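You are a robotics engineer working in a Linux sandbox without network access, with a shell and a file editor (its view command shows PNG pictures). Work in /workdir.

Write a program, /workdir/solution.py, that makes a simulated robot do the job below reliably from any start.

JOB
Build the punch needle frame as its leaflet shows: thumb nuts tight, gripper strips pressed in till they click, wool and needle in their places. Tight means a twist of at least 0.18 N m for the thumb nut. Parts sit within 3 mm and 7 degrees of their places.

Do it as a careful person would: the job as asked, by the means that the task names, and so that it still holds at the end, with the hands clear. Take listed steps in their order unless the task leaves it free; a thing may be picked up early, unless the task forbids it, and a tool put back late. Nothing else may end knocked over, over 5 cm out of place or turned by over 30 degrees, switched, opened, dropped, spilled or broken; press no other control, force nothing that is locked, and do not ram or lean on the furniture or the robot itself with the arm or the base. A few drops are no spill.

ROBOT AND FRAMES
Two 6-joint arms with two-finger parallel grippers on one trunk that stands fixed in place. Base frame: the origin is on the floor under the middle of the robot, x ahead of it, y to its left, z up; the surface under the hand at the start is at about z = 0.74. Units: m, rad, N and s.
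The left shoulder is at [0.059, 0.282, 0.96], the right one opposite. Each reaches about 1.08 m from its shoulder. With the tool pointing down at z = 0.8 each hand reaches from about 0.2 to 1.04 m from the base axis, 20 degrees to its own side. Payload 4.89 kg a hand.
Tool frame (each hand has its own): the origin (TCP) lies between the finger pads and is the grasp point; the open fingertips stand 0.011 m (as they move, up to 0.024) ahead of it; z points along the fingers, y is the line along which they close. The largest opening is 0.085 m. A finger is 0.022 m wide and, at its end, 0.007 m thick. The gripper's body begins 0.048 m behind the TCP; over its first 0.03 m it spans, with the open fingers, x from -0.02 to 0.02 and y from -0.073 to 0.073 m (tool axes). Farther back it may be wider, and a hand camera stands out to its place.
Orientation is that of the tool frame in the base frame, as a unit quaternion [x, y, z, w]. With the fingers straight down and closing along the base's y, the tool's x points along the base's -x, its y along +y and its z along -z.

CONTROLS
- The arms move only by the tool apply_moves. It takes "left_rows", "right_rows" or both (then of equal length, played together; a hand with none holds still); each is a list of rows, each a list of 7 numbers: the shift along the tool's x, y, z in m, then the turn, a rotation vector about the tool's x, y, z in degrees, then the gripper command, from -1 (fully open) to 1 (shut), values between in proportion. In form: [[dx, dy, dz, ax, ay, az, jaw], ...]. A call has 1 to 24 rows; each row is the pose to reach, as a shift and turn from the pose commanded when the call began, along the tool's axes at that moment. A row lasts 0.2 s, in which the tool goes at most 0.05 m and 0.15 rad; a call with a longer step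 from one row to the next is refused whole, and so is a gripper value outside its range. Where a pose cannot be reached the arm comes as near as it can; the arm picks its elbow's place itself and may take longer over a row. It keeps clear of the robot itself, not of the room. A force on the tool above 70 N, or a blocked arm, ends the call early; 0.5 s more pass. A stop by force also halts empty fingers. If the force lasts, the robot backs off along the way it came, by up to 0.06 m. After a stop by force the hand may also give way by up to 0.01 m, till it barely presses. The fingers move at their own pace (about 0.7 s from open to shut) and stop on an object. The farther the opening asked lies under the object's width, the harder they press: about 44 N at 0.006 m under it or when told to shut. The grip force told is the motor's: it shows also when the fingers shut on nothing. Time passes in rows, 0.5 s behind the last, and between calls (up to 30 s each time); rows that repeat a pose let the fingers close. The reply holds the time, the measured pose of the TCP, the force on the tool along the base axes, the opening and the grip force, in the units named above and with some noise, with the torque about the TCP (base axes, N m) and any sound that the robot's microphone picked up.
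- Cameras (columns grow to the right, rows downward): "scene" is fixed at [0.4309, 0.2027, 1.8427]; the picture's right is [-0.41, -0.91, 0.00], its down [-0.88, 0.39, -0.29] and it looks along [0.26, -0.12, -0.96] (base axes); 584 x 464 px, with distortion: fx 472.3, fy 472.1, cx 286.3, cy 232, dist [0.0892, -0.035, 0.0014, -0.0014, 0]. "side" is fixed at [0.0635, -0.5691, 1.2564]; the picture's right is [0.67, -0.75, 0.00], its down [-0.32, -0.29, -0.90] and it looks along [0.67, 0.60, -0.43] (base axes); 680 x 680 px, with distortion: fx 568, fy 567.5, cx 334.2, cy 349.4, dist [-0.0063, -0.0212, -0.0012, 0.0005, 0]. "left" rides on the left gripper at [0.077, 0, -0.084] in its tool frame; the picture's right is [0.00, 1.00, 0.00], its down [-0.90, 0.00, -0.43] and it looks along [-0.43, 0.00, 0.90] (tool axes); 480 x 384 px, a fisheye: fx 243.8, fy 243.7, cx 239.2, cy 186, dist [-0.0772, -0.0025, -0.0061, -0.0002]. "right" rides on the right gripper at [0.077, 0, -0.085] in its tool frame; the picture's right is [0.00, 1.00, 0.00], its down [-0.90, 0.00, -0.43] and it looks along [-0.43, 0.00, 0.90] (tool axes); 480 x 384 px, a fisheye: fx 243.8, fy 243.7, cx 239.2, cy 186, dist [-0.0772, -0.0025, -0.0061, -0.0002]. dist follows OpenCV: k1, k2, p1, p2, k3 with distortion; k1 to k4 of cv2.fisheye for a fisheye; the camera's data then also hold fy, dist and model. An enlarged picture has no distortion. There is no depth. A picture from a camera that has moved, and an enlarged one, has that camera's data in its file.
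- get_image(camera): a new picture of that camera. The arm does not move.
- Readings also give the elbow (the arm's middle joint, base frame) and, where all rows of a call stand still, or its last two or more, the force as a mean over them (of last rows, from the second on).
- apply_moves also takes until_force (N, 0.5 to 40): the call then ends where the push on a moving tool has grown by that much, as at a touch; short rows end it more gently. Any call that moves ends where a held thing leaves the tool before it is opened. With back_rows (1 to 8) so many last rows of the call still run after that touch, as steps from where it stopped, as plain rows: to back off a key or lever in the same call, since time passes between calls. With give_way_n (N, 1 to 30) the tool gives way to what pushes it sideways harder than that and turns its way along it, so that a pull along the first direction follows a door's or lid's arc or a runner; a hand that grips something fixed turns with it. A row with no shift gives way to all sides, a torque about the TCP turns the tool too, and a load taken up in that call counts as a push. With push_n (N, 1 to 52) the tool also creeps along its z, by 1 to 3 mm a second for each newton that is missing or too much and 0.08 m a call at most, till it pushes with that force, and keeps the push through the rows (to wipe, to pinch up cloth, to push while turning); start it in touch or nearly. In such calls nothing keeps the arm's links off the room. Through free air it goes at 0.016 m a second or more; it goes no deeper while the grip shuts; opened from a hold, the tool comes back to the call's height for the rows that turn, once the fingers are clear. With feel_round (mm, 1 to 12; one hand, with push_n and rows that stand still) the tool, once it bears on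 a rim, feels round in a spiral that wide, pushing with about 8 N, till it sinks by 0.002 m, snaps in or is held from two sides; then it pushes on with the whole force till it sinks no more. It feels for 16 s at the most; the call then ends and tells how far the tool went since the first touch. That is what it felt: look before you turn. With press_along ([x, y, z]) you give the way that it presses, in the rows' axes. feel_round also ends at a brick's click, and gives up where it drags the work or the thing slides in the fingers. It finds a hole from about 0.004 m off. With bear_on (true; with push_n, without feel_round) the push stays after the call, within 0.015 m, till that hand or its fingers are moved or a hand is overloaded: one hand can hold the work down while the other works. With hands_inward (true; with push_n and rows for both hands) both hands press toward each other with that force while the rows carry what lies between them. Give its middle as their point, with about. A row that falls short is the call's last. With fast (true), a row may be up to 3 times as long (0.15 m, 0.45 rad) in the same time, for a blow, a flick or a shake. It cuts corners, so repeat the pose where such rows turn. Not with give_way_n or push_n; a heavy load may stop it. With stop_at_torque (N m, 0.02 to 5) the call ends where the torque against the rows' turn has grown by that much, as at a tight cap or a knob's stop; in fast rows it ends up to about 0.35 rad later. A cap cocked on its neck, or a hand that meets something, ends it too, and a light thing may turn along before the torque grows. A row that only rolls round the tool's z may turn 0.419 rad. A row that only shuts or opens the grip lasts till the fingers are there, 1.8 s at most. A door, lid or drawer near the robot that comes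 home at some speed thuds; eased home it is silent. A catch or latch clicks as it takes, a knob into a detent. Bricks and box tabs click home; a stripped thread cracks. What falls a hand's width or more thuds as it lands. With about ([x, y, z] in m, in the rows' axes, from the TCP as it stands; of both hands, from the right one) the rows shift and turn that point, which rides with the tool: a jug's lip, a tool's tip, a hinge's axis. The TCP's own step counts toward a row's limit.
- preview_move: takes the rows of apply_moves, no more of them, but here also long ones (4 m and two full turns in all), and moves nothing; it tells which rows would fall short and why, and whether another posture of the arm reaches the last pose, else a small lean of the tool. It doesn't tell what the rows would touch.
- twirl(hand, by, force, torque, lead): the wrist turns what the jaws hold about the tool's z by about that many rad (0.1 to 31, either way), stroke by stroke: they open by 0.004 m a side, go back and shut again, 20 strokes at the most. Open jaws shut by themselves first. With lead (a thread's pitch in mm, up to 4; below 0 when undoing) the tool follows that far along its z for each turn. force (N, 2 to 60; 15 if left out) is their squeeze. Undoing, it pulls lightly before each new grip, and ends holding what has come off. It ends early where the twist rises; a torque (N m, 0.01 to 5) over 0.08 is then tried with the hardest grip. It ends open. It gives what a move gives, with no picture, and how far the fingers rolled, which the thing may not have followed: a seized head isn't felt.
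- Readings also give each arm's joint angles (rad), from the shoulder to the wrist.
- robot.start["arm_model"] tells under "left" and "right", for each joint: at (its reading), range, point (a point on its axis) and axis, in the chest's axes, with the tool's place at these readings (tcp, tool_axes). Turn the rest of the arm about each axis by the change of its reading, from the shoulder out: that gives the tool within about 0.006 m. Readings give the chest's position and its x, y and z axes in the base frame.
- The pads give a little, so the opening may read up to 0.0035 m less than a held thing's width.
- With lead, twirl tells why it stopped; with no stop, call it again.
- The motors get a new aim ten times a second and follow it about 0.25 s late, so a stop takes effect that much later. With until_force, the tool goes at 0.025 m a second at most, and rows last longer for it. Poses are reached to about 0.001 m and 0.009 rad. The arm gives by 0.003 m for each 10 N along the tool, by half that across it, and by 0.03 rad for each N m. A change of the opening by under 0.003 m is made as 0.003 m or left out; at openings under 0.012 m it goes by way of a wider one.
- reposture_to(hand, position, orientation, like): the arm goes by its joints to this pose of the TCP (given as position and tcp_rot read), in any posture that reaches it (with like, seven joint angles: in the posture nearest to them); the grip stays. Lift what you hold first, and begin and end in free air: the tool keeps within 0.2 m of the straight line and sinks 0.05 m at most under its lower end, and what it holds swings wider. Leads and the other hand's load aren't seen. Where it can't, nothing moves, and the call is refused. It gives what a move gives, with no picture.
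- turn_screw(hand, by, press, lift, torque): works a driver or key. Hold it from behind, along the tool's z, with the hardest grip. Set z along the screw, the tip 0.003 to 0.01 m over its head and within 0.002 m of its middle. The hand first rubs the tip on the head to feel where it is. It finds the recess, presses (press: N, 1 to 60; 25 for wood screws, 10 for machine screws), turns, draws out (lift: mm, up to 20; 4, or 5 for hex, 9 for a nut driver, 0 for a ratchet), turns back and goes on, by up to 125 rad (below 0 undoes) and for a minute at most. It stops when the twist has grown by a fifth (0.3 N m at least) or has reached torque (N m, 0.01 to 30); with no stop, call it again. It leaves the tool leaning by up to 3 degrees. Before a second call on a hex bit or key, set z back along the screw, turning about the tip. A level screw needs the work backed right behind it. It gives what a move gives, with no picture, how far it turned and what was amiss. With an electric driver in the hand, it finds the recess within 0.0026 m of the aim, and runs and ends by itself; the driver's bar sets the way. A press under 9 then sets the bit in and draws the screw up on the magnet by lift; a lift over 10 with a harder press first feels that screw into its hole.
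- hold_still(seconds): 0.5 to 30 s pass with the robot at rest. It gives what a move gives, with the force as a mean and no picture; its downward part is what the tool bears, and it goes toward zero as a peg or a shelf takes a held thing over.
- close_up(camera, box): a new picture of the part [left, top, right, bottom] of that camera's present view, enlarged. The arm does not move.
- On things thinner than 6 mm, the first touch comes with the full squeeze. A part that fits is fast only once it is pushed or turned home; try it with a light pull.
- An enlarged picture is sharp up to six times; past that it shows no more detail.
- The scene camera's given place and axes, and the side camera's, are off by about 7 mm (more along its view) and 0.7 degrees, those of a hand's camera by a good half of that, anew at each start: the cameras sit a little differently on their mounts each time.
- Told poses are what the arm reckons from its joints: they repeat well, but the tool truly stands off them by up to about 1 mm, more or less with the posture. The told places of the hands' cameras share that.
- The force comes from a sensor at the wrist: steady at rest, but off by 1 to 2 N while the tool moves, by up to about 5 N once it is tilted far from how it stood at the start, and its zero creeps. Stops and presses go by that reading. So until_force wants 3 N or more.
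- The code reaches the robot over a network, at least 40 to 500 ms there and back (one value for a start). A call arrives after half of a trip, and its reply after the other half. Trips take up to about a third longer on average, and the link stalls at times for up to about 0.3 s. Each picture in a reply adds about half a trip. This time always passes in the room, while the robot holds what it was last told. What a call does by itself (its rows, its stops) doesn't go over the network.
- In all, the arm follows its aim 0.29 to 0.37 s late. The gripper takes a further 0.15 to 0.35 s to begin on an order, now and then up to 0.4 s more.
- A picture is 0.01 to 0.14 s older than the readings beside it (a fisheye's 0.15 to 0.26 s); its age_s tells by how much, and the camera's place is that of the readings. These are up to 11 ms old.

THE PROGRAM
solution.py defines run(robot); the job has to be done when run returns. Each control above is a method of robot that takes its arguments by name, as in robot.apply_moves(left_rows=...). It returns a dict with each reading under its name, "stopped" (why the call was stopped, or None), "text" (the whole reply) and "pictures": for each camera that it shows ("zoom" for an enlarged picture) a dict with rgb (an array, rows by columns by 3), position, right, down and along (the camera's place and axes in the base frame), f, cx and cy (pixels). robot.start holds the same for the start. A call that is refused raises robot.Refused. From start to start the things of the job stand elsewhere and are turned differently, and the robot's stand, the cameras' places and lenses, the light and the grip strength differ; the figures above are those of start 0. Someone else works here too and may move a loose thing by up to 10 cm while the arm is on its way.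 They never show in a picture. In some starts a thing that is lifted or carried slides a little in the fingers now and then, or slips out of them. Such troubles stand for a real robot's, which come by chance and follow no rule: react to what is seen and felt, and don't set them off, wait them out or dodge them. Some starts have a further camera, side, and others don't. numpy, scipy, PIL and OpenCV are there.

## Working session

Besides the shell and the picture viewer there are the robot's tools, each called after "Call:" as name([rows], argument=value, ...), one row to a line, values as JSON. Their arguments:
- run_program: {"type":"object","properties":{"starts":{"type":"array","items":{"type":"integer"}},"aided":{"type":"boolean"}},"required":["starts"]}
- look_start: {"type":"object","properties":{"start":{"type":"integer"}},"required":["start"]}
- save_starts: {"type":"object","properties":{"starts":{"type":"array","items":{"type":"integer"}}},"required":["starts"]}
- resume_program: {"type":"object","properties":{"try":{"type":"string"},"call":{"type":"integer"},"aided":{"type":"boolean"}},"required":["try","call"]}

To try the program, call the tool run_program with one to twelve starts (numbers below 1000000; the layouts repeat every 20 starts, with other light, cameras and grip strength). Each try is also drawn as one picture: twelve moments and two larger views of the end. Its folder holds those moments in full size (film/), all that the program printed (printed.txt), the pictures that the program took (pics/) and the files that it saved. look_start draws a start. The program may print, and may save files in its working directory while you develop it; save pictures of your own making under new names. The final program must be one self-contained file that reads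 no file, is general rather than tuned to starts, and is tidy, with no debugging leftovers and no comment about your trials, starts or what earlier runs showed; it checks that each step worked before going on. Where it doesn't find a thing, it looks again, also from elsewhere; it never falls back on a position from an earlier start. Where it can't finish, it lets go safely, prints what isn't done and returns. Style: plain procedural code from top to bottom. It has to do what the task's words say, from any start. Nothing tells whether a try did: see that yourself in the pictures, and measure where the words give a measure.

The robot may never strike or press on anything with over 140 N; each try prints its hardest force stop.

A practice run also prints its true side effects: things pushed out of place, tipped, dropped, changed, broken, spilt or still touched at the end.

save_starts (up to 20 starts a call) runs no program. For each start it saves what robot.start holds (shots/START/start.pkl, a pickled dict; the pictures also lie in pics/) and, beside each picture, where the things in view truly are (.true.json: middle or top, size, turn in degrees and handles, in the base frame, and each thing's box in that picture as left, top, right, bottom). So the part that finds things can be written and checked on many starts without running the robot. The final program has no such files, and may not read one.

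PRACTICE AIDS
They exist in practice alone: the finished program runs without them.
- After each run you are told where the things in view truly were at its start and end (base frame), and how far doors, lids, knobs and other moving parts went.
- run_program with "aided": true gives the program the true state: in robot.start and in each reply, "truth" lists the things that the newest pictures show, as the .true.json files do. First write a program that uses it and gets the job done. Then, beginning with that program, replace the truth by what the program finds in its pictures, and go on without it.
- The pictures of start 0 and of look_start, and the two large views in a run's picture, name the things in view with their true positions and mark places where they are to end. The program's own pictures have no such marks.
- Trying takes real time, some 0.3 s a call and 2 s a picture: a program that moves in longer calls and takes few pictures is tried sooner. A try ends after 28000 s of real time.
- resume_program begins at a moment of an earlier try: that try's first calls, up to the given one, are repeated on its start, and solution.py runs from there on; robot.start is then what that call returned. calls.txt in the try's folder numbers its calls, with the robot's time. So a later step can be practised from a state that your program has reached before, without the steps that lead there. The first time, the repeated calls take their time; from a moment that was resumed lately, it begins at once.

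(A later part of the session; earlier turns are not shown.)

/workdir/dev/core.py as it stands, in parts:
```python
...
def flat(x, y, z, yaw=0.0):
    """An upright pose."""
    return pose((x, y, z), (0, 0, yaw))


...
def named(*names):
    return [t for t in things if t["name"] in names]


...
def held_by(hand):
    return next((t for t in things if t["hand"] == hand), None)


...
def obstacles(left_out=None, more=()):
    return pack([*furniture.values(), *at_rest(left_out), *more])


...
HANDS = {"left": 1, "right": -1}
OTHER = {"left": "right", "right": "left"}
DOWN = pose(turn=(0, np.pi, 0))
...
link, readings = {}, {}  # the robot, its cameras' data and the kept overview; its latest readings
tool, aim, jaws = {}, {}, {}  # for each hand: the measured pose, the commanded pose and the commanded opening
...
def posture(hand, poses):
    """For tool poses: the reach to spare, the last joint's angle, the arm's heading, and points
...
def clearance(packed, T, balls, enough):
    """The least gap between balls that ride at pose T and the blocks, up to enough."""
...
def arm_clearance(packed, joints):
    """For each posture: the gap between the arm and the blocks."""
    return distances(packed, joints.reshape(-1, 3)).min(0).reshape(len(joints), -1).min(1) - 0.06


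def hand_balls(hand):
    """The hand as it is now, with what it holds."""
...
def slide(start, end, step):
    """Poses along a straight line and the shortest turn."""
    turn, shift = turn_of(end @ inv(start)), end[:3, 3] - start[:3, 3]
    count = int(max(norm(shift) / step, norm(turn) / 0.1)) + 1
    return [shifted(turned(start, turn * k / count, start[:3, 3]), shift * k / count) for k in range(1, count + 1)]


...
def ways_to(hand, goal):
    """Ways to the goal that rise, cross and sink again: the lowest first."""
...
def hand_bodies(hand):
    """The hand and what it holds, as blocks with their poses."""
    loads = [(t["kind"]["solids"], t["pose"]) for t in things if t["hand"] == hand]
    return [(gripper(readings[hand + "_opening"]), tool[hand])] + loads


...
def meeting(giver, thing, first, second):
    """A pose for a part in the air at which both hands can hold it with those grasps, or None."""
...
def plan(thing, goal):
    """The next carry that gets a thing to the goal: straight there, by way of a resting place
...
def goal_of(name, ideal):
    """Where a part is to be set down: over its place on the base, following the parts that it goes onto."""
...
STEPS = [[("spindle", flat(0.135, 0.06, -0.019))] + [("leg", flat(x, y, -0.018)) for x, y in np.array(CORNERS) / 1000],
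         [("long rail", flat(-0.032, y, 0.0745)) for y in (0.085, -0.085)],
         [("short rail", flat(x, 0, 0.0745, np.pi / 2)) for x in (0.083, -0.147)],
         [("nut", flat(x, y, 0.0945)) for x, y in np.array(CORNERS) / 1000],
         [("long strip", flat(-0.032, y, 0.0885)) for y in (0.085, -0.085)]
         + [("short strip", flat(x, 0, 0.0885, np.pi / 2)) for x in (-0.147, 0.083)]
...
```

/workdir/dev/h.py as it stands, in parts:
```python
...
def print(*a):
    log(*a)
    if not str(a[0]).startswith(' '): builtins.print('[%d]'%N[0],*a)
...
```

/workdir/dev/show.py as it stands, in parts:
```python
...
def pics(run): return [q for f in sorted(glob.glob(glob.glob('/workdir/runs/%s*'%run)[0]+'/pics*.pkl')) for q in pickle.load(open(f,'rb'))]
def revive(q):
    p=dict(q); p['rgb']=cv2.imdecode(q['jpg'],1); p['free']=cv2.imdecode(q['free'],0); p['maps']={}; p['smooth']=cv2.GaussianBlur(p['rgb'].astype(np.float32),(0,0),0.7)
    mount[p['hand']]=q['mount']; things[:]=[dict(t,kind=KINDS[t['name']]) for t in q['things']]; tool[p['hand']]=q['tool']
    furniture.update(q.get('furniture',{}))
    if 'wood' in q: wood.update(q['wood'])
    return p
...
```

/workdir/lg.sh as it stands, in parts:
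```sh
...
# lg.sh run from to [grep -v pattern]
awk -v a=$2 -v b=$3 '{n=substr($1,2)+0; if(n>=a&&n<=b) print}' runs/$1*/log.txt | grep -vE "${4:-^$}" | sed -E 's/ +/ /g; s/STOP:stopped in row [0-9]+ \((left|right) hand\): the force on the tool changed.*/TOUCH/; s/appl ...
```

```bash
cd /workdir; cat src/p3_plan.py; cat dev/h.py; cat dev/show.py | head -70
```

```text
# ---------------------------------------------------------------- planning

# Where a part may be held: the point (mm), the axis across which the fingers close (3 is from corner to corner),
# the width there, and how far the fingertips may reach past the point.
RAIL_HOLDS = [((x, 0, 10), 1, 30, (7, 3, -1)) for x in (0, -35, 35, -65, 65)]
RAIL_HOLDS += [((x, 0, 10), 2, 20, (10, 4)) for x in (0, -35, 35)]
STRIP_HOLDS = [((x, 0, z), axis, width, (4, 2, -1.5))
               for x in (0, -16, 16, -32, 32, -58, 58) for z, axis, width in ((7, 1, 12), (8, 2, 16))]
HOLDS = {
    "leg": [((0, 0, z), 1, 26, (14, 8, 2)) for z in (80, 55, 32)] + [((0, 0, z), 3, 36, (9, 3)) for z in (80, 55)],
    "spindle": [((0, 0, z), 1, 10, (12, 2, -2)) for z in (70, 45, 14)],
    "needle": [((0, 0, 100), 1, 20, (18,)), ((0, 0, 72), 1, 21, (8, 2)), ((0, 0, 42), 1, 20.5, (8, 2))],
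    "wool": [((0, 0, 23), 1, 54, (12, 6))],
    "nut": [((0, 0, 10), axis, 27, (7, 4, 1)) for axis in (1, 0)],
    "long rail": RAIL_HOLDS, "short rail": RAIL_HOLDS, "long strip": STRIP_HOLDS, "short strip": STRIP_HOLDS,
}
# How deep each part goes onto or into its place.
DEPTHS = {"leg": 0.018, "spindle": 0.019, "needle": 0.036, "wool": 0.066, "nut": 0.008,
          "long rail": 0.034, "short rail": 0.024, "long strip": 0.005, "short strip": 0.005}
SETTING_DOWN, MID_TABLE = 0.02, (0.55, 0.03)
# How far above its place a part stands before it is turned or pressed home.
PROUD = {"nut": 0.006, "long strip": 0.0014, "short strip": 0.0014}


def hover(depth):
    """The height over a place from which a part is aimed at it."""
    return max(depth + 0.02, 0.038)


@lru_cache
def grasps_of(name):
    """The tool poses in a part's frame that hold it, with their widths and what speaks against each."""
    kind, found = KINDS[name], []
    pad = grid(np.linspace(-0.01, 0.01, 6), [0], np.linspace(-0.029, -0.001, 15))
    for (point, axis, width, bites), tilt, flip in itertools.product(HOLDS[name], np.arange(24), (0, np.pi)):
        point, width = np.array(point) / 1000, width / 1000
        across = ((0, 0, np.pi / 2), (0, 0, 0), (np.pi / 2, 0, 0), (0, 0, np.pi / 4))[axis]
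        at = pose(point, across) @ DOWN @ pose(turn=(0, tilt * np.pi / 12, 0))
        for bite in bites:
            tips = at @ flat(0, 0, bite / 1000, flip)
            grasp = tips @ pose((0, 0, -fingertip(width)))
            cover = (distances(kind["own"], put(tips, pad)).min(0) < 0).mean()
            if cover > 0.06 and clearance(kind["own"], grasp, gripper_balls(width + 0.006), 0.002) >= 0.002:
                lever = norm(np.cross(point - kind["middle"], UP))
                low = abs(point[2] - HOLDS[name][0][0][2] / 1000)
                found.append((grasp, width, 0.6 * (1 - min(cover / 0.35, 1)) + 6 * lever + 2 * low + (axis == 3)))
    return [np.array(column) for column in zip(*found)]


def twins(thing, T):
    """The poses in which the thing is the same as at T."""
    folds = thing["kind"]["folds"]
    return [T @ flat(0, 0, 0, 2 * np.pi * k / folds) for k in range(folds)]


def rate_grasps(hand, thing, T, lift, grasps=None):
    """For each grasp, with the thing at T or a twin of it: the least cost (inf if the hand cannot
    come there and rise by lift), with that twin and the opening to come and go with.
    Grasps that are given are taken already, and need less room to spare."""
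    poses, widths, _ = grasps or grasps_of(thing["name"])
    needed = 0.0002 if grasps else 0.001
    costs, choices = np.full(len(poses), np.inf), [None] * len(poses)
    room = obstacles(thing)
    around = near(room, T[:3, 3], 0.3)
    with_it = near(obstacles(thing, [(thing["kind"]["solids"], T)]), T[:3, 3], 0.3)
    for twin in twins(thing, T):
        tools = twin @ poses
        spare, roll, _, joints = posture(hand, tools)
        spare = np.minimum(spare, posture(hand, shifted(tools, lift * UP))[0])
        lean = np.arccos(np.clip(-tools[:, 2, 2], -1, 1))
        ease = lean + 0.04 * roll ** 2 + 25 * np.maximum(0.012 - spare, 0)
        for k in np.flatnonzero((spare > needed) & (lean < 1.1) & (ease < costs)):
            if arm_clearance(room, joints[k:k + 1])[0] < 0.01:
                continue
            shut = clearance(around, tools[k], gripper_balls(widths[k]), 0.003)
            for slack in (0.006, 0.003, 0.0017) if shut > needed else ():
                balls, gap = gripper_balls(widths[k] + 2 * slack), shut
                for height in (0, 0.015, 0.04, 0.07):
                    if gap > needed:
                        gap = clearance(with_it, shifted(tools[k], min(height, lift) * UP), balls, gap)
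                cost = ease[k] + 300 * (0.003 - gap) + 40 * (0.006 - slack) + 0.6 * (slack < 0.003)
                if gap > needed and cost < costs[k]:
                    costs[k], choices[k] = cost, (twin, widths[k] + 2 * slack)
                if gap >= shut:
                    break
    return costs, choices


def meeting(giver, thing, first, second):
    """A pose for a part in the air at which both hands can hold it with those grasps, or None."""
    between = unit(second[:3, 2] - first[:3, 2]) * HANDS[giver]
    onto_y = pose(turn=unit(np.cross(between, [0, 1, 1e-6])) * np.arccos(np.clip(between[1], -1, 1)))
    centre, packed = named("base")[0]["pose"][:3, 3], obstacles(thing)
    options = []
    for height, yaw, spin in itertools.product((0.9, 0.96, 1.02), (0, -0.4, 0.4), np.arange(18) * np.pi / 9):
        T = flat(0, 0, 0, yaw) @ pose(turn=(0, spin, 0)) @ onto_y
        T = shifted(T, [centre[0] - 0.16, 0.05, height] - put(T, (first + second)[:3, 3] / 2))
        options.append((abs(yaw) + 10 * height + (T @ first)[2, 2] + (T @ second)[2, 2], T))
    for _, T in sorted(options, key=lambda pair: pair[0]):
        if clearance(packed, T, thing["kind"]["balls"], 0.03) < 0.03:
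            continue
        for hand, grasp in ((giver, first), (OTHER[giver], second)):
            tools = np.array([T @ grasp, T @ grasp @ pose((0, 0, -0.07))])
            spare, _, _, joints = posture(hand, tools)
            if (spare.min() < 0.01 or tools[0, 2, 2] > 0.05 or arm_clearance(packed, joints).min() < 0.02
                    or clearance(packed, tools[0], gripper_balls(0.04), 0.02) < 0.02):
                break
        else:
            return T
    return None


def can_share(first, first_width, second, second_width):
    """Whether a second hand can come in, hold on and let the first one go."""
    if first[:3, 2] @ second[:3, 2] > 0.26:
        return False
    blocks = pack([(gripper(first_width + extra), first) for extra in (0, 0.012)])
    return all(clearance(blocks, second @ pose((0, 0, -back)), gripper_balls(second_width + extra), 0.003) >= 0.003
               for back, extra in ((0, 0), (0, 0.012), (0.02, 0.012), (0.04, 0.012)))


def route(thing, goal, depth, passing=False, picks=None):
    """The cheapest way to take a thing to the goal, in one hand or passing it to the other; or None."""
    poses, widths, flaws = grasps_of(thing["name"])
    picks = picks or {hand: rate_grasps(hand, thing, thing["pose"], 0.05) for hand in HANDS}
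    puts = {hand: rate_grasps(hand, thing, goal, hover(depth) + 0.005)[0] + flaws for hand in HANDS}
    options = []
    for hand, (costs, _) in picks.items():
        if passing:
            in_line = np.abs(poses[:, :3, 2] @ poses[:, :3, 2].T)
            totals = (costs + flaws)[:, None] + puts[OTHER[hand]] + 1 + 1.5 * in_line
        else:
            totals = np.where(np.eye(len(costs)), costs + puts[hand], np.inf)
        options += [(totals[i, j], hand, i, j) for i, j in zip(*np.nonzero(totals < np.inf))]
    for cost, hand, i, j in sorted(options)[:4000]:
        if not passing or (can_share(poses[i], widths[i], poses[j], widths[j])
                           and meeting(hand, thing, poses[i], poses[j]) is not None):
            twin, opening = picks[hand][1][i]
            return dict(cost=cost, hand=hand, twin=twin, opening=opening, grasp=poses[i], width=widths[i],
                        second=(poses[j], widths[j]) if passing else None, goal=goal, depth=depth)
    return None


def resting_places(thing, rest=None):
    """Poses, with their depths, where a thing can be put down for a while; mid-table ones first."""
    kind, base, packed = thing["kind"], named("base")[0], obstacles(thing)
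    if thing["name"] == "leg" and rest is None:
        for x, y in CORNERS:
            T = base["pose"] @ flat(x / 1000, y / 1000, -0.018)
            if not any(norm((leg["pose"] - T)[:2, 3]) < 0.02 for leg in named("leg")):
                yield T, DEPTHS["leg"]
    rest = kind["rests"][1 if thing["name"] in ("leg", "spindle", "needle") else 0] if rest is None else rest
    places = []
    framed = any("rail" in t["name"] for t in riders(base))
    for holder in named(*FIXTURES[framed:]):
        slab = holder["kind"]["solids"][0]
        for x, y, yaw in grid(*[np.arange(-3, 4) * half / 3.5 for half in slab[3:5]], (0, np.pi / 2)):
            T = holder["pose"] @ flat(x, y, slab[2] + slab[5], yaw) @ rest
            if (np.abs(put(inv(holder["pose"]) @ T, kind["hull"])[:, :2]) < slab[3:5] - 0.014).all():
                places.append(T)
    balls = kind["balls"]
    for T in sorted(places, key=lambda T: norm(T[:2, 3] - MID_TABLE)):
        if clearance(packed, shifted(T, 0.02 * UP), balls, 0.018) >= 0.018 and all(
                clearance(pack([(t["kind"]["solids"], t["pose"])]), T, balls, 0.018) >= 0.018
                for t in things if t is not thing and t["name"] not in FIXTURES):
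            yield T, SETTING_DOWN


def plan(thing, goal):
    """The next carry that gets a thing to the goal: straight there, by way of a resting place
    that both hands reach, or from hand to hand; failing these, one that brings it nearer. None if there is none."""
    picks = {hand: rate_grasps(hand, thing, thing["pose"], 0.05) for hand in HANDS}
    if all(costs.min() == np.inf for costs, _ in picks.values()):
        return None
    depth = DEPTHS[thing["name"]]
    ways = [route(thing, goal, depth, picks=picks)]
    for passing in (False, True):
        if passing and not any(ways):
            ways.append(route(thing, goal, depth, True, picks))
        for place, place_depth in itertools.islice(resting_places(thing), 4):
            if any(way and way["cost"] < 1.6 for way in ways) or (passing and any(ways)):
                break
            first = route(thing, place, place_depth, passing, picks)
            before, thing["pose"] = thing["pose"], place
            then = first and route(thing, goal, depth)
            thing["pose"] = before
            if then:
                ways.append(dict(first, cost=first["cost"] + then["cost"] + 0.6))
    for rest in thing["kind"]["rests"] * (not any(ways)):
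        for place, place_depth in itertools.islice(resting_places(thing, rest), 4):
            if norm(place[:2, 3] - MID_TABLE) < norm(middle_of(thing)[:2] - MID_TABLE) - 0.05:
                ways.append(route(thing, place, place_depth, picks=picks))
    return min(filter(None, ways), key=lambda way: way["cost"], default=None)


def finger_on(thing, shift=(0, 0, 0), alongs=(0, -0.3, 0.3), asides=(0, -0.003, 0.003, -0.006, 0.006)):
    """The hand and the tool pose with which shut fingertips bear on a thing's top, and can move by shift; or None.
    They may be off its middle by those shares of its length, and aside."""
    hull, packed, balls = put(thing["pose"], thing["kind"]["hull"]), obstacles(thing), gripper_balls(0)
    length, corners, options = length_of(thing), np.vstack([shell(block, 0.05) for block in gripper(0)[:2]]), []
    for along, aside, lean, yaw in itertools.product(alongs, asides, LEANS, COMPASS):
        point = middle_of(thing) + along * thing["kind"]["size"] * length
        point[2] = hull[norm((hull - point)[:, :2], axis=1) < 0.015, 2].max(initial=TABLE)
        T = pose(turn=lean) @ flat(0, 0, 0, yaw + np.arcsin(length[1])) @ DOWN
        tips = put(T, corners)
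        T = shifted(T, point + aside * np.cross(UP, length) - tips[tips[:, 2] < tips[:, 2].min() + 1e-4].mean(0))
        cost = norm(lean) * (1 + 500 * abs(aside)) + abs(along) + 20 * abs(aside)
        options += [(cost + np.dot(apart(aim[hand], T), (0.3, 0.03)), hand, T) for hand in HANDS]
    for _, hand, T in sorted(options, key=lambda option: option[0]):
        sliding = [T, *slide(T, shifted(T, shift), 0.012)]
        way = np.array([shifted(S, height * UP) for S in sliding for height in (0, 0.04)])
        spare, roll, _, joints = posture(hand, way)
        if (spare.min() > 0.005 and np.abs(roll).max() < 2.4 and arm_clearance(packed, joints).min() > 0.01
                and all(clearance(packed, S, balls, 0.002) >= 0.002 for S in way)):
            return hand, T
    return None


def plan_slide(thing):
    """For a thing that the fingers cannot get around: the hand, its pose on the thing, and the shift
    that slides it to where they can. None if there is no such way."""
    start, packed, balls = thing["pose"], obstacles(thing), thing["kind"]["balls"]
    front = min(put(t["pose"], t["kind"]["hull"])[:, 0].min() for t in named(*FIXTURES))
    axes = np.array([length_of(thing), np.cross(UP, length_of(thing))])
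    sizes = (np.array([0, 20, 40, 60, 90, 120]), np.array([0, 3, 6, 10, 15, 22, 40, 70]))
    shifts = grid(*[np.unique([-size, size]) / 1000 for size in sizes]) @ axes
    ways = []
    for shift in sorted(shifts, key=norm)[1:]:
        path, middle = slide(start, shifted(start, shift), 0.005), middle_of(thing) + shift
        if (middle[0] < front or np.ptp(floor_at(np.array([middle, middle - shift])))
                or any(clearance(packed, shifted(T, 0.003 * UP), balls, 0) < -0.0005 for T in path)):
            continue
        cost = min(rate_grasps(hand, thing, path[-1], 0.05)[0].min() for hand in HANDS)
        finger = cost < np.inf and finger_on(thing, shift)
        if finger:
            ways.append((cost + 3 * norm(shift), (*finger, shift)))
        if len(ways) > 7:
            break
    return min(ways, key=lambda way: way[0])[1] if ways else None


def plan_room(thing, holder):
    """As plan_slide, for easing a tray away, once, from a thing that is wedged beside it."""
    local, half = put(inv(holder["pose"]), middle_of(thing))[:2], holder["kind"]["hull"].max(0)[:2]
    side = np.argmax(np.abs(local) - half)
    shift = -0.03 * np.sign(local[side]) * holder["pose"][:3, side]
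    others = [(t["kind"]["solids"], t["pose"]) for t in things if not is_over(holder, middle_of(t))]
    free = distances(pack(others), put(shifted(holder["pose"], shift), holder["kind"]["hull"])).min() > 0.002
    finger = free and not holder["trouble"] and 0 < abs(local[side]) - half[side] < 0.03 and finger_on(holder, shift)
    return (*finger, shift) if finger else None




# ======== development harness ========
import pickle,time,base64,zlib,sys,builtins,traceback
np.set_printoptions(precision=1,suppress=True,linewidth=200)
LOGF=open('log.txt','w'); N=[0]; PICS=[]; T0=time.time()
def log(*a): builtins.print('[%d]'%N[0],*a,file=LOGF,flush=True)
def print(*a):
    log(*a)
    if not str(a[0]).startswith(' '): builtins.print('[%d]'%N[0],*a)
_call=call
def call(control,**a):
    N[0]+=1
    r=_call(control,**a)
    h=a.get('hand') or ('left' if 'left_rows' in a else 'right')
    opts={k:v for k,v in a.items() if 'rows' not in k and k not in('box','camera','press_along')}
    if control not in('close_up','get_image'):
        skip=('left_','right_','chest','clock','left ','right ')
        extra=[l for l in r['text'].split('\n') if l.strip() and (not l.startswith(skip)) and 'allow' not in l and 'stops so far' not in l]
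        if opts or r['stopped'] or extra or VERBOSE or norm(r[h+'_contact_force'])>8:
            log('     .',control,h,opts,'p',tool[h][:3,3]*1e3,'F',r[h+'_contact_force'],'M',r[h+'_wrist_torque'],'w %.1f g %.0f'%(1e3*r[h+'_opening'],r[h+'_grip_force']),'STOP:'+r['stopped'][:150] if r['stopped'] else '',' / '.join(extra)[:400])
    return r
VERBOSE=False
_snap=snap
def snap(*a,**k):
    p=_snap(*a,**k); q={k:v for k,v in p.items() if k not in('smooth','maps','rgb','free')}
    q.update(n=N[0],jpg=cv2.imencode('.png',p['rgb'])[1],free=cv2.imencode('.png',p['free'])[1],tool=tool[p['hand']].copy(),by=sys._getframe(1).f_code.co_name+'<'+sys._getframe(2).f_code.co_name,things=state_things(),fits=[],furniture=dict(furniture),mount=mount[p['hand']].copy(),wood=dict(wood))
    p['rec']=q; PICS.append(q); return p
def state_things(): return [{k:v for k,v in t.items() if k!='kind'} for t in things]
def logged(f):
    def g(pictures,thing,*a,**k):
        b=thing['pose']; fr=sys._getframe(1); who=fr.f_code.co_name; s=f(pictures,thing,*a,**k)
        if who=='measure': who=fr.f_back.f_code.co_name
        if who not in('spot','survey','settle','<listcomp>') and not (who in ('reconsider','relocate') and f.__name__=='refit'):
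            fr=tool[thing['hand']] if thing.get('hand') else np.eye(4); m=thing['kind']['middle']
            log('    fit',who,thing['name'],'%.2f'%s,'d',fr[:3,:3].T@(put(thing['pose'],m)-put(b,m))*1e3,np.round(fr[:3,:3].T@turn_of(thing['pose']@inv(b))*1e3).astype(int),'at',thing['pose'][:3,3]*1e3,np.round(thing.get('ripples',[]),1) if who=='examine' and 'ripples' in thing else '')
            for p in pictures:
                if 'rec' in p: p['rec']['fits'].append((thing['name'],thing['pose'].copy(),float(s)))
        return s
    return g
refit=logged(refit); settle=logged(settle)
def _init(self,m): Exception.__init__(self,m); log('    !',m)
Setback.__init__=_init
_trim=trim
def trim(hand,target,about=None):
    e=lambda:(tool[hand]@inv(target)); ab=target[:3,3] if about is None else about
    b=((put(e(),ab)-ab)*1e3,turn_of(e())*1e3); _trim(hand,target,about); log('    trim',*b,'->',(put(e(),ab)-ab)*1e3,turn_of(e())*1e3)
_plan=plan
def plan(thing,goal):
    t=time.time(); w=_plan(thing,goal)
    if w: T=w['twin']@w['grasp']; log('  plan',thing['name'],w['hand'],'pass' if w['second'] else '','' if w['goal'] is goal else 'relay','cost %.2f lean %d open %.0f'%(w['cost'],np.degrees(np.arccos(-T[2,2].clip(-1,1)))+.5,w['opening']*1e3),'grasp',w['grasp'][:3,3]*1e3,'%.0fs'%(time.time()-t))
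    return w
_close_on=close_on
def close_on(hand,thing,*a):
    try: _close_on(hand,thing,*a)
    finally: log('    closed w %.1f g %.0f'%(readings[hand+'_opening']*1e3,readings[hand+'_grip_force']),readings[hand+'_contact_force'])
_tighten=tighten
def tighten(hand,nut):
    n=N[0]; _tighten(hand,nut); log('    tight',readings[hand+'_wrist_torque'],readings[hand+'_contact_force'],'calls',N[0]-n)
def checkpoint(i):
    cams={h:{k:(v if k!='rgb' else v[:,:,:0]) for k,v in link['cameras'][h].items()} for h in (*HANDS,'scene')}
    pickle.dump(dict(i=i,n=N[0],things=state_things(),mount=mount,wood=wood,aim=aim,jaws=jaws,cameras=cams,clicks=clicks,furniture=furniture,readings={k:v for k,v in readings.items() if k not in('pictures','truth','arm_model')}),open('ck%02d.pkl'%i,'wb')); log('CHECKPOINT',i,'%.0fs'%(time.time()-T0))
def restore(robot,blob):
    S=pickle.loads(zlib.decompress(base64.b64decode(blob))); link.update(robot=robot,cameras=S['cameras']); N[0]=S['n']
    things[:]=[dict({'stray':False,'ideal':None,'trouble':0,'origin':t['pose']},**t,kind=KINDS[t['name']]) for t in S['things']]
    for d,k in((mount,'mount'),(wood,'wood'),(aim,'aim'),(jaws,'jaws'),(readings,'readings')): d.update(S[k])
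    clicks[:]=S.get('clicks',[]); furniture.update(S.get('furniture',{})); note(robot.start); link['overview']=overview(); return S['i']
def save_pics():
    for k in range(0,len(PICS),60): pickle.dump(PICS[k:k+60],open('pics%02d.pkl'%(k//60),'wb'))
RESUME=None; LAST=99
def run(robot):
    try:
        first=0
        if RESUME: first=restore(robot,RESUME)
        else:
            prepare(robot)
            for h in HANDS: log(h,mount[h][:3,3]*1e3,turn_of(mount[h])*1e3)
            log('survey',[(t['name'],round(float(t["quality"]),2)) for t in things if "quality" in t])
        seats=[p for S in STEPS for p in S]
        global advance
        _adv=advance; done=[first]
        def advance(name,ideal):
            if fresh[0]: checkpoint(done[0]); fresh[0]=False
            log('==',done[0],name); ok=_adv(name,ideal)
            if ok: done[0]+=1; fresh[0]=True
            return ok
        fresh=[True]
        for S in STEPS:
            todo=missing(S)[:max(0,LAST+1-done[0])]
            do_step(todo)
            if missing(todo): print('LEFT',[n for n,_ in missing(todo)]); break
        checkpoint(99); print('DONE',done[0],'%.0fs'%(time.time()-T0))
        for h in HANDS: park(h)
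    except Setback as e: print('GAVE UP',e)
    except Exception: log(traceback.format_exc()); raise
    finally: save_pics()
_work_in=work_in
def work_in(hand,thing,goal):
    a=still_to_go(thing,goal); _work_in(hand,thing,goal); log('   lower',thing['name'],'%.1f -> %.1f'%(a*1e3,still_to_go(thing,goal)*1e3))
_tap_on=tap_on
def tap_on(hand,thing,goal,s):
    a=still_to_go(thing,goal); n=N[0]; o=(thing['pose']-goal)[:3,3]*1e3; _tap_on(hand,thing,goal,s); log('   tap %.1f -> %.1f taps %d'%(a*1e3,still_to_go(thing,goal)*1e3,(N[0]-n)//2),o,(thing['pose']-goal)[:3,3]*1e3)
_confirm0=confirm
def confirm(hand,thing,felt):
    try: _confirm0(hand,thing,felt)
    finally: log('   confirm',thing['name'],felt,np.array(misplacement(thing,thing['ideal']))*1e3)
_click_in=click_in
def click_in(strip):
    global VERBOSE
    VERBOSE=True
    try: _click_in(strip)
    finally: VERBOSE=False
_changes=changes; SCENES=[]
def changes():
    b=link['overview']; r=_changes(); log('  signs',[(p[:2]*1e3).round().tolist() for p in r])
    pickle.dump((N[0],{k:v for k,v in b.items() if k!='smooth'},{k:v for k,v in LASTOV[0].items() if k!='smooth'},r),open('sign%04d.pkl'%N[0],'wb')); return r
_overview=overview; LASTOV=[None]
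def overview(): LASTOV[0]=_overview(); return LASTOV[0]
_hunt=hunt
def hunt(name,hint,ev):
    log('  hunt',name,hint*1e3,ev); t=time.time(); r=_hunt(name,hint,ev); log('  hunted',name,r and ('%.2f %.2f'%(r['quality'],r['merit']),middle_of(r)*1e3,r['pose'][2,:3]*100),'%.0fs'%(time.time()-t)); return r
_lean=lean_leaflet
def lean_leaflet(foot,w):
    _lean(foot,w); T=inv(named('base')[0]['pose'])@foot; log('  leaflet',w,T[:2,3]*1e3,'%.3f'%turn_of(T)[2])
#!/usr/bin/env python3
"""show.py run n1 n2 ... : pictures of these calls with the best (green) and first (magenta) fits; -r raw; -a all things"""
import sys,glob,pickle; sys.path.insert(0,'/workdir/dev')
from core import *
import core
def pics(run): return [q for f in sorted(glob.glob(glob.glob('/workdir/runs/%s*'%run)[0]+'/pics*.pkl')) for q in pickle.load(open(f,'rb'))]
def revive(q):
    p=dict(q); p['rgb']=cv2.imdecode(q['jpg'],1); p['free']=cv2.imdecode(q['free'],0); p['maps']={}; p['smooth']=cv2.GaussianBlur(p['rgb'].astype(np.float32),(0,0),0.7)
    mount[p['hand']]=q['mount']; things[:]=[dict(t,kind=KINDS[t['name']]) for t in q['things']]; tool[p['hand']]=q['tool']
    furniture.update(q.get('furniture',{}))
    if 'wood' in q: wood.update(q['wood'])
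    return p
def over(im,p,name,T,col,s):
    S=inv(eye_of(p))@T; e=outline(KINDS[name],inv(S)[:3,3]); at=pixels(p,put(S,e[:,:3]))
    for x,y in at:
        if abs(x)<2000 and abs(y)<2000: cv2.circle(im,(int((x+.5)*s),int((y+.5)*s)),1,col,-1)
def sheet(ims,cols,f='/tmp/s.png'):
    h=max(i.shape[0] for i in ims); w=max(i.shape[1] for i in ims); ims=[cv2.copyMakeBorder(i,0,h-i.shape[0],0,w-i.shape[1],0) for i in ims]
    while len(ims)%cols: ims.append(0*ims[0])
    cv2.imwrite(f,np.vstack([np.hstack(ims[i:i+cols]) for i in range(0,len(ims),cols)])[:,:,::-1])
if __name__=='__main__':
    P=pics(sys.argv[1]); ims=[]; ns=[int(a) for a in sys.argv[2:] if a.isdigit()]; s=1 if len(ns)>2 else 1.4
    for n in ns:
        q=min(P,key=lambda q:abs(q['n']-n)); p=revive(q); im=cv2.resize(p['rgb'],None,fx=s,fy=s)
        if '-a' in sys.argv:
            for t in things: over(im,p,t['name'],t['pose'],(0,255,255),s)
        if '-r' not in sys.argv:
            for name in {f[0] for f in q['fits']}-({'base'} if '-b' not in sys.argv else set()):
                F=[f for f in q['fits'] if f[0]==name]; over(im,p,name,max(F,key=lambda f:f[2])[1],(0,255,0),s)
        cv2.putText(im,'%d %s %s'%(q['n'],q['by'],' '.join('%.2f'%f[2] for f in q['fits'][:3])),(4,16),0,0.5,(255,255,0),1); ims.append(im)
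    sheet(ims,min(3,len(ims)) if len(ims)!=4 else 2)
def ck(run,i):
    S=pickle.load(open(glob.glob('/workdir/runs/%s*/ck%02d.pkl'%(run,i))[0],'rb')); things[:]=[dict(t,kind=KINDS[t['name']]) for t in S['things']]
    for d,k in((mount,'mount'),(wood,'wood'),(aim,'aim'),(jaws,'jaws'),(readings,'readings')): d.update(S[k])
    tool.update(aim); furniture.update(S.get('furniture',{})); return S
```

```bash
cd /workdir; sed -n 150,356p src/p0_shapes.py; cat dev/t24.py
```

```text
            out = np.c_[np.cos(angles), np.sin(angles), 0 * angles]
            up = np.array([0, 0, side])
            found.append(np.c_[middle + radius * out + up * half[2], np.cross(up, out), out, 0 * out + up])
        return np.vstack(found)
    for axis, sign_v, sign_w in itertools.product(range(3), (-1, 1), (-1, 1)):
        u, v, w = np.roll(np.eye(3), -axis, 0) * [[1], [sign_v], [sign_w]]
        line = stroke(middle + (v + w - u) * half, middle + (v + w + u) * half, spacing)
        found.append(np.c_[line, np.tile(np.r_[v, w], (len(line), 1))])
    return np.vstack(found)


def resting(hull, T):
    """The pose T, shifted so that the hull's lowest point is on the floor and its middle over the origin."""
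    low, high = put(T, hull).min(0), put(T, hull).max(0)
    return shifted(T, np.r_[-(low + high)[:2] / 2, -low[2]])


WOOD = ((0.03, -0.02, -0.25), (0.1, 0.14, 0.7))


def model(solids, holes=(), tint=WOOD, folds=2, tumbles=(), rims=None):
    """A kind of thing. tint: its log red/green, blue/green and green against the base's wood,
    and their spreads. folds: in how many turns about its z it is the same. tumbles: how it may lie
    when upset. rims: the only edges of a smoothly turned part, as diameters and heights."""
    solids = np.array(solids)
    own = pack([(solids, np.eye(4))])
    hull = np.vstack([shell(b, 0.012) for b in solids])
    size = np.ptp(hull, axis=0).max()
    spacing = np.clip(size / 80, 0.0012, 0.003)
    edges = np.vstack([block_edges(b, spacing) for b in solids])
    for a, b in ((1, -1), (-1, 1)):
        beside = edges[:, :3] + 3e-4 * (a * edges[:, 6:9] + b * edges[:, 9:])
        edges = edges[distances(own, beside).min(0) > 0]
    if rims:
        edges = np.vstack([np.split(block_edges(rod(across, z, z), spacing), 2)[0] for across, z in rims])
    skin = np.vstack([shell(b, np.clip(size / 30, 0.003, 0.01 if size > 0.28 else 0.005)) for b in solids])
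    skin = skin[norm(skin[:, None] - edges[:, :3], axis=-1).min(1) > 0.002]
    skin = skin[(distances(own, skin) < 1e-4).sum(0) <= 1]
    for hole in holes:
        rim = block_edges(hole, spacing / 2)
        edges = np.vstack([edges, rim[np.abs(rim[:, 2] - hole[2]) > hole[5] - 1e-6]])
        skin = skin[distances(pack([(hole[None], np.eye(4))]), skin)[0] > 0.001]
    rests = [resting(hull, pose(turn=turn)) for turn in ((0, 0, 0), *tumbles)]
    return dict(solids=solids, own=own, hull=hull, balls=np.c_[hull, 0 * hull[:, 0]], size=size, spacing=spacing,
                edges=edges[:, :6], skin=skin, core=np.vstack([shell(b, size / 12, 0.0015) for b in solids]),
                tint=np.array(tint), folds=folds, rests=rests, middle=(hull.min(0) + hull.max(0)) / 2)


def tray(length, width, height):
    walls = [box(5, width, 0, height, x=s * (length - 5) / 2) for s in (-1, 1)]
    walls += [box(length - 10, 5, 0, height, y=s * (width - 5) / 2) for s in (-1, 1)]
    return model([box(length - 10, width - 10, 0, 6), *walls])


# ---------------------------------------------------------------- the kit

TABLE = 0.74
UP = np.array([0, 0, 1.0])
TOPPLED = ((0, np.pi / 2, 0),)
ROLLED = ((np.pi / 2, 0, 0), (np.pi, 0, 0))
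CORNERS = [(x, y) for y in (85, -85) for x in (-147, 83)]
SPINDLE_HOLE, NEEDLE_HOLDER = (135, 60), (135, -60)
SOCKETS = [("leg", flat(x, -0.085, 0.01)) for x in (-0.108, -0.036, 0.036, 0.108)]
SOCKETS += [("spindle", flat(0.1, 0.015, 0.009)), ("needle", flat(0.1, -0.03, 0.01))]
LOOSE_PARTS = {"wool": 1, "nut": 4, "long strip": 2, "short strip": 2, "long rail": 2, "short rail": 2}
FIXTURES = ("base", "wide tray", "narrow tray")
TEAL = ((-0.6, 0.3, -0.5), (0.2, 0.14, 0.7))
KINDS = {
    "base": model([box(340, 220, -24, 0), rod(28, 0, 22, *NEEDLE_HOLDER)],
                  [box(20.7, 20.7, -18, 0, x, y) for x, y in CORNERS]
                  + [rod(10.5, -19, 0, *SPINDLE_HOLE), rod(10.5, 0, 22, *NEEDLE_HOLDER)],
                  tint=((0, 0, -0.1), (0.22, 0.25, 0.9)), folds=1),
    "wide tray": tray(310, 250, 15.5),
    "narrow tray": tray(342, 80.5, 14),
    "rack": model([box(260, 36, 6, 28, 0, -85), box(28, 28, 6, 28, 100, 15), box(28, 28, 6, 46, 100, -30)]),
    "leg": model([box(20, 20, 0, 18), box(26, 26, 18, 92), rod(6, 92, 126)],
                 tint=((0.12, -0.11, -0.3), (0.09, 0.13, 0.6)), folds=4, tumbles=TOPPLED),
    "spindle": model([rod(10, 0, 85)], tint=((0.03, 0.14, -0.95), (0.13, 0.22, 0.55)), folds=12, tumbles=TOPPLED),
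    "long rail": model([box(260, 30, 0, 10), box(200, 30, 10, 20)],
                       [box(157, 13, 14, 20), rod(7.5, 0, 10, -115), rod(7.5, 0, 10, 115)],
                       tint=((0.13, -0.1, -0.42), (0.09, 0.12, 0.6)), tumbles=ROLLED),
    "short rail": model([box(140, 30, 0, 10), box(200, 30, 10, 20)],
                        [box(96, 13, 14, 20), rod(7.5, 10, 20, -85), rod(7.5, 10, 20, 85)],
                        tint=((0.31, -0.22, -0.75), (0.11, 0.22, 0.6)), tumbles=ROLLED),
    "nut": model([rod(18, 0, 4), rod(27.6, 4, 16)], [rod(6.5, 0, 16)],
                 tint=((-0.12, 0.28, -1.15), (0.14, 0.2, 0.6)), folds=12, tumbles=ROLLED),
    "stud": model(lathe((6, 112.5), (6, 125), (4, 126)), tint=((0, 0, 0), (9, 9, 9)), rims=((6, 125), (4, 126))),
    "long strip": model([box(155, 12, 0, 14)], tint=TEAL, tumbles=ROLLED[:1]),
    "short strip": model([box(95, 12, 0, 14)], tint=TEAL, tumbles=ROLLED[:1]),
    "wool": model(lathe((46, 0), (54, 4), (54, 37), (44, 42)), [rod(13.7, 0, 42)],
                  tint=((0.57, -0.28, -0.65), (0.18, 0.28, 0.6)), folds=12, tumbles=TOPPLED),
    "needle": model(lathe((1.5, 0), (3.3, 6), (3.3, 22), (5, 22), (9.3, 26), (9.3, 35.5), (13.7, 35.5), (20.2, 41),
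                          (18.7, 53), (21, 75), (17.9, 102), (20.3, 112.5), (13.6, 118.7)),
                    tint=((0.03, -0.9, -0.05), (0.13, 0.42, 0.6)), folds=12, tumbles=TOPPLED, rims=[(13.6, 118.7)]),
}

# ---------------------------------------------------------------- what is known of the room

things, lost = [], []  # the things whose poses are known; parts that have gone astray
furniture = {"table": (box(4000, 4000, -100, 0)[None], flat(0, 0, TABLE))}  # and the leaflet, once it is found


def add(name, T):
    """A new thing. hand and grip tell who holds it and how, origin where it was taken from; seat is
    its pose on the base once it is mounted, ideal the pose that it is meant to have there.
    A stray is an unclear find of a search, and may be a mistake as long as it has not been held."""
    things.append(dict(name=name, kind=KINDS[name], pose=T, hand=None, grip=None, seat=None, ideal=None,
                       origin=T, trouble=0, stray=False))
    return things[-1]


def forget(thing):
    things[:] = [t for t in things if t is not thing]


def lose(thing):
    """Notes that a part is no longer where it was thought to be."""
    forget(thing)
    lost.append(thing)


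def named(*names):
    return [t for t in things if t["name"] in names]


def riders(thing):
    """What is mounted on a thing."""
    return [t for t in things if t["seat"] is not None] if thing["name"] == "base" else []


def move(thing, T):
    """Gives a thing a new pose, with what is mounted on it."""
    thing["pose"] = T
    for rider in riders(thing):
        rider["pose"] = T @ rider["seat"]


def held_by(hand):
    return next((t for t in things if t["hand"] == hand), None)


def middle_of(thing):
    return put(thing["pose"], thing["kind"]["middle"])


def length_of(thing):
    """The level direction in which a thing lies; for one that stands, straight ahead."""
    length = thing["pose"][:3, 2 if thing["kind"]["folds"] > 2 else 0]
    return unit(length * [1, 1, 0] * np.copysign(1, length[0])) if abs(length[2]) < 0.7 else np.array([1.0, 0, 0])


def at_rest(left_out=None):
    """The things that are not held, as blocks with their poses."""
    return [(t["kind"]["solids"], t["pose"]) for t in things if not t["hand"] and t is not left_out]


def obstacles(left_out=None, more=()):
    return pack([*furniture.values(), *at_rest(left_out), *more])


def is_over(fixture, points):
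    """Which points lie over the floor of a tray, or over the base."""
    slab = fixture["kind"]["solids"][0]
    return (np.abs(put(inv(fixture["pose"]), points)[..., :2]) < slab[3:5]).all(-1)


def floor_at(points):
    """The height of the table, tray floor or base under each point."""
    heights = np.full(len(points), TABLE)
    for fixture in named(*FIXTURES):
        heights[is_over(fixture, np.c_[points[:, :2], heights])] = TABLE + 2 * fixture["kind"]["solids"][0, 5]
    return heights


def top_at(points, reach):
    """The height of the highest thing within reach of each point, studs and other thin parts aside."""
    middle, axes, half, is_round = pack(at_rest())
    tops = (middle[:, 2] + (np.abs(axes[:, 2]) * half).sum(1)) * (half[:, 0] > 0.006)
    is_near = distances((middle * [1, 1, 0], axes, half, is_round), points * [1, 1, 0]) < reach
    return (tops[:, None] * is_near).max(0)


def come_to_rest(kind, T):
    """The pose of a thing that is laid, as at T, on whatever there is at about that height or below."""
    points, middle = put(T, np.vstack([kind["hull"], kind["edges"][::2, :3]])), put(T, kind["middle"])
    packed, ground = near(pack(at_rest()), middle, kind["size"]), floor_at(points)
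    for height in np.arange(TABLE + 0.007, points[:, 2].min() + 0.045, 0.002) if len(packed[0]) else ():
        ground[distances(packed, np.c_[points[:, :2], 0 * ground + height]).min(0) < 0] = height + 0.001
    arms = np.c_[0 * ground + 1, (points - middle)[:, :2]]
    lift, dx, dy = linprog([1, 0, 0], -arms, points[:, 2] - ground, bounds=[(-1, 1), (-0.5, 0.5), (-0.5, 0.5)]).x
    return shifted(turned(T, (dy, -dx, 0), middle), lift * UP)


def sunk_in(thing, other):
    """How much of a thing would lie inside another."""
    points = put(inv(other["pose"]) @ thing["pose"], thing["kind"]["core"])
    return (distances(other["kind"]["own"], points).min(0) < 0).mean()


def has_room(thing):
    """Whether a thing can be where it seems to be, beside the things that are known."""
    in_socket = thing["pose"][2, 2] > 0.9 and thing["name"] in dict(SOCKETS)
    others = [t for t in things if t is not thing and not (in_socket and t["name"] == "rack")]
    return (distances(pack(furniture.values()), middle_of(thing)[None]).min() > -0.003
            and all(max(sunk_in(thing, t), sunk_in(t, thing)) < 0.2 for t in others))


import sys,time; sys.path.insert(0,'/workdir/dev')
from show import *
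np.set_printoptions(precision=1,suppress=True,linewidth=200)
def desc(w):
    if not w: return None
    T=w['twin']@w['grasp']; return (w['hand'],'pass' if w['second'] else '','cost %.2f lean %d open %.0f'%(w['cost'],np.degrees(np.arccos(-T[2,2].clip(-1,1)))+.5,w['opening']*1e3),w['grasp'][:3,3]*1e3,w['goal'][:3,3]*1e3)
def case(th,ideal):
    level(th)
    t=time.time(); g=goal_of(th['name'],ideal); w=plan(th,g); print(th['name'],th['pose'][:3,3]*1e3,'plan',desc(w),'%.0fs'%(time.time()-t))
    if not w:
        t=time.time(); s=plan_slide(th); print('  slide',s and (s[0],s[1][:3,3]*1e3,s[1][:3,2],s[2]*1e3),'%.0fs'%(time.time()-t))
        if s: th['pose']=shifted(th['pose'],s[2]); print('  then',desc(plan(th,g)))
ck('021_start76',99); case([t for t in named('long strip') if t['seat'] is None][0],STEPS[4][1][1])
S=ck('021_start76',13); fr=[t for t in things if t['seat'] is not None]
ck('021_start72',0); b=named('base')[0]; things[:]=[t for t in things if t['name'] not in ('leg','spindle','nut','long rail','short rail')]+fr; move(b,b['pose'])
for t in named('short strip'): case(t,STEPS[4][2][1])
ck('021_start73',99); case([t for t in named('nut') if t['seat'] is None][0],STEPS[3][0][1])
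```

```bash
cd /workdir; cat src/p*.py > dev/core.py; cat > dev/t60.py <<'E'
import sys,time; sys.path.insert(0,'/workdir/dev')
from show import *
np.set_printoptions(precision=2,suppress=True,linewidth=200)
def state(run,n):
    P=pics(run); q=min(P,key=lambda q:abs(q['n']-n)); p=revive(q); h=q['hand']
    aim[h]=tool[h]; o=OTHER[h]; aim[o]=tool[o]=flat(0.38,0.56*HANDS[o],1.1)@DOWN
    for k in HANDS: readings[k+'_opening']=(held_by(k) or {}).get('width',0.02); jaws[k]=0.02
    return q,p
def why(hand,goal):
    packed, balls = obstacles(more=hand_bodies(OTHER[hand])), hand_balls(hand)
    at_ends = [clearance(packed, T, balls, 0.012) - 0.002 for T in (aim[hand], goal)]
    print('ends',at_ends,'posture',[np.round(x,3) for x in posture(hand,np.array([aim[hand],goal]))[:3]])
    for up, across, down in ways_to(hand, goal):
        way = np.array([aim[hand], *up, *across, *down])
        spare, roll, _, joints = posture(hand, way)
        r=[]
        if spare.min() < min(spare[0], 0): r.append('spare %.3f@%d/%d,%d,%d'%(spare.min(),spare.argmin(),len(up),len(across),len(down)))
        if np.abs(np.diff(roll)).max() > 1: r.append('roll')
        if arm_clearance(packed, joints).min() < 0: r.append('arm')
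        if not r:
          stages = (([up[-1], *across], 0.012), ([aim[hand], *up], at_ends[0]), ([across[-1], *down], at_ends[1]))
          for k,(poses,needed) in enumerate(stages):
            c=min([clearance(packed, T, balls, needed) for a, b in zip(poses, poses[1:]) for T in slide(a, b, 0.014)])
            if c<needed: r.append('stage%d %.4f'%(k,c))
        print('  %.3f'%up[-1][2,3],r)
        if not r: break
if __name__=='__main__':
    q,p=state('033_start143',633); th=held_by('right'); print(th['name'],th['pose'][:3,3],tool['right'])
    # the plan again
    g=goal_of('short rail',STEPS[2][1][1]); 
    print([ (t['name'],t['ideal'][:3,3]) for t in named('short rail') if t['ideal'] is not None])
    g=goal_of('short rail',th['ideal'])
    first=inv(th['grip']); 
    held=th['pose']; th['pose']=th['origin']; th['hand']=None
    w=plan(th,g); print(w['hand'],w['second'] is not None)
    th['pose']=held; th['hand']='right'
    T=meeting('right',th,first,w['second'][0]); print(T@first)
    why('right',T@first)
E
python3 dev/t60.py
```

```text
short rail [0.56 0.38 0.81] [[-0.97 -0.    0.26  0.52]
 [-0.01  1.   -0.02  0.39]
 [-0.26 -0.03 -0.97  0.82]
 [ 0.    0.    0.    1.  ]]
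[('short rail', array([0.08, 0.  , 0.07])), ('short rail', array([-0.15,  0.  ,  0.07]))]
right True
[[-0.96 -0.19  0.19  0.49]
 [-0.    0.71  0.71  0.03]
 [-0.26  0.68 -0.68  0.9 ]
 [ 0.    0.    0.    1.  ]]
ends [0.01, 0.01] posture [array([0.01, 0.44]), array([0.94, 0.43]), array([0.96, 0.35])]
  0.824 ['stage0 -0.0126']
  0.824 ['stage0 -0.0126']
  0.824 ['stage0 -0.0126']
  0.844 ['stage0 -0.0125']
  0.844 ['stage0 -0.0129', 'stage1 -0.0043']
  0.844 ['stage0 -0.0129', 'stage1 -0.0043']
  0.864 ['stage0 -0.0078']
  0.864 ['stage0 -0.0093', 'stage1 -0.0101']
  0.864 ['stage0 -0.0093', 'stage1 -0.0128']
  0.884 ['stage0 -0.0070', 'stage1 0.0100']
  0.884 ['stage0 -0.0069', 'stage1 -0.0046']
  0.884 ['stage0 -0.0070', 'stage1 -0.0128']
  0.904 ['stage0 -0.0022', 'stage1 0.0100']
  0.904 ['stage0 -0.0009', 'stage1 -0.0068']
  0.904 ['stage0 0.0000', 'stage1 -0.0134']
  0.924 ['spare -0.004@7/7,17,2']
  0.924 ['stage1 -0.0035']
  0.924 ['stage1 -0.0113']
  0.944 ['spare -0.009@8/8,17,3']
  0.944 ['stage1 -0.0014']
  0.944 ['stage1 -0.0097']
  0.964 ['spare -0.014@9/9,17,4']
  0.964 ['stage1 -0.0001']
  0.964 ['stage1 -0.0077']
  0.984 ['spare -0.019@10/10,17,6']
  0.984 ['stage1 0.0009']
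  0.984 ['stage1 -0.0070']
  1.004 ['spare -0.026@11/11,17,7']
  1.004 ['stage1 0.0016']
  1.004 ['stage1 -0.0059']
  1.024 ['spare -0.032@13/13,17,8']
  1.024 ['spare -0.004@13/13,16,8']
  1.024 ['stage1 -0.0046']
  1.044 ['spare -0.039@14/14,17,9']
  1.044 ['spare -0.011@14/14,16,9']
  1.044 ['stage1 -0.0048']
  1.064 ['spare -0.046@15/15,17,10']
  1.064 ['spare -0.018@15/15,16,11']
  1.064 ['stage1 -0.0051']
  1.084 ['spare -0.054@16/16,17,12']
  1.084 ['spare -0.026@16/16,16,12']
  1.084 ['stage1 -0.0042']
  1.104 ['spare -0.062@17/17,17,13']
  1.104 ['spare -0.035@18/18,16,13']
  1.104 ['stage1 -0.0035']
  1.124 ['spare -0.071@19/19,17,14']
  1.124 ['spare -0.044@19/19,16,14']
  1.124 ['stage1 -0.0028']
  1.144 ['spare -0.080@20/20,17,15']
  1.144 ['spare -0.053@20/20,16,15']
  1.144 ['spare -0.008@20/20,16,16']
  1.164 ['spare -0.089@21/21,17,17']
  1.164 ['spare -0.062@21/21,16,17']
  1.164 ['spare -0.018@22/22,16,17']
  1.184 ['spare -0.098@22/22,17,18']
  1.184 ['spare -0.072@22/22,16,18']
  1.184 ['spare -0.029@23/23,16,18']
  1.204 ['spare -0.108@24/24,17,19']
  1.204 ['spare -0.082@24/24,16,19']
  1.204 ['spare -0.039@24/24,16,20']
  1.224 ['spare -0.119@25/25,17,20']
  1.224 ['spare -0.093@25/25,16,20']
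  1.224 ['spare -0.050@25/25,16,21']
  1.244 ['spare -0.129@26/26,17,21']
  1.244 ['spare -0.104@26/26,16,21']
  1.244 ['spare -0.062@26/26,16,22']
```

```bash
cd /workdir; for r in runs/03[0-3]* runs/029*; do grep -H "no clear way\|fell short\|cannot look\|hands cannot" $r/log.txt | grep "Setback" | sed 's#runs/##; s#/log.txt##'; done | head -50; for r in runs/033*; do grep -h "leaflet 480" $r/log.txt; done
```

```text
033_start138:[1419] Setback: the left hand has no clear way.
033_start138:[1519] Setback: the right hand has no clear way.
033_start140:[168] Setback: the right hand has no clear way.
033_start140:[204] Setback: the right hand has no clear way.
033_start143:[222] Setback: the left hand did not get through: it fell short.
033_start143:[243] Setback: the left hand did not get through: it fell short.
033_start143:[633] Setback: the right hand has no clear way.
029_start108:[314] Setback: the right hand has no clear way.
029_start108:[338] Setback: the right hand has no clear way.
[27]   leaflet 480 [-85.1 186.9] -0.140
[26]   leaflet 480 [ 85.3 151.5] 0.100
[27]   leaflet 480 [ 33.7 168.2] -0.140
[26]   leaflet 480 [-85.3 152.4] -0.110
[26]   leaflet 480 [ 85.2 130.4] 0.040
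[26]   leaflet 480 [-65.1 155.7] -0.010
[26]   leaflet 480 [ 13.6 168.6] -0.170
[26]   leaflet 480 [  5.2 141.2] 0.030
[27]   leaflet 480 [ -3.8 164.3] 0.160
[26]   leaflet 480 [-35.4 147.1] -0.060
[25]   leaflet 480 [ 65.3 150.3] 0.050
[28]   leaflet 480 [-34.8 154. ] 0.030
```

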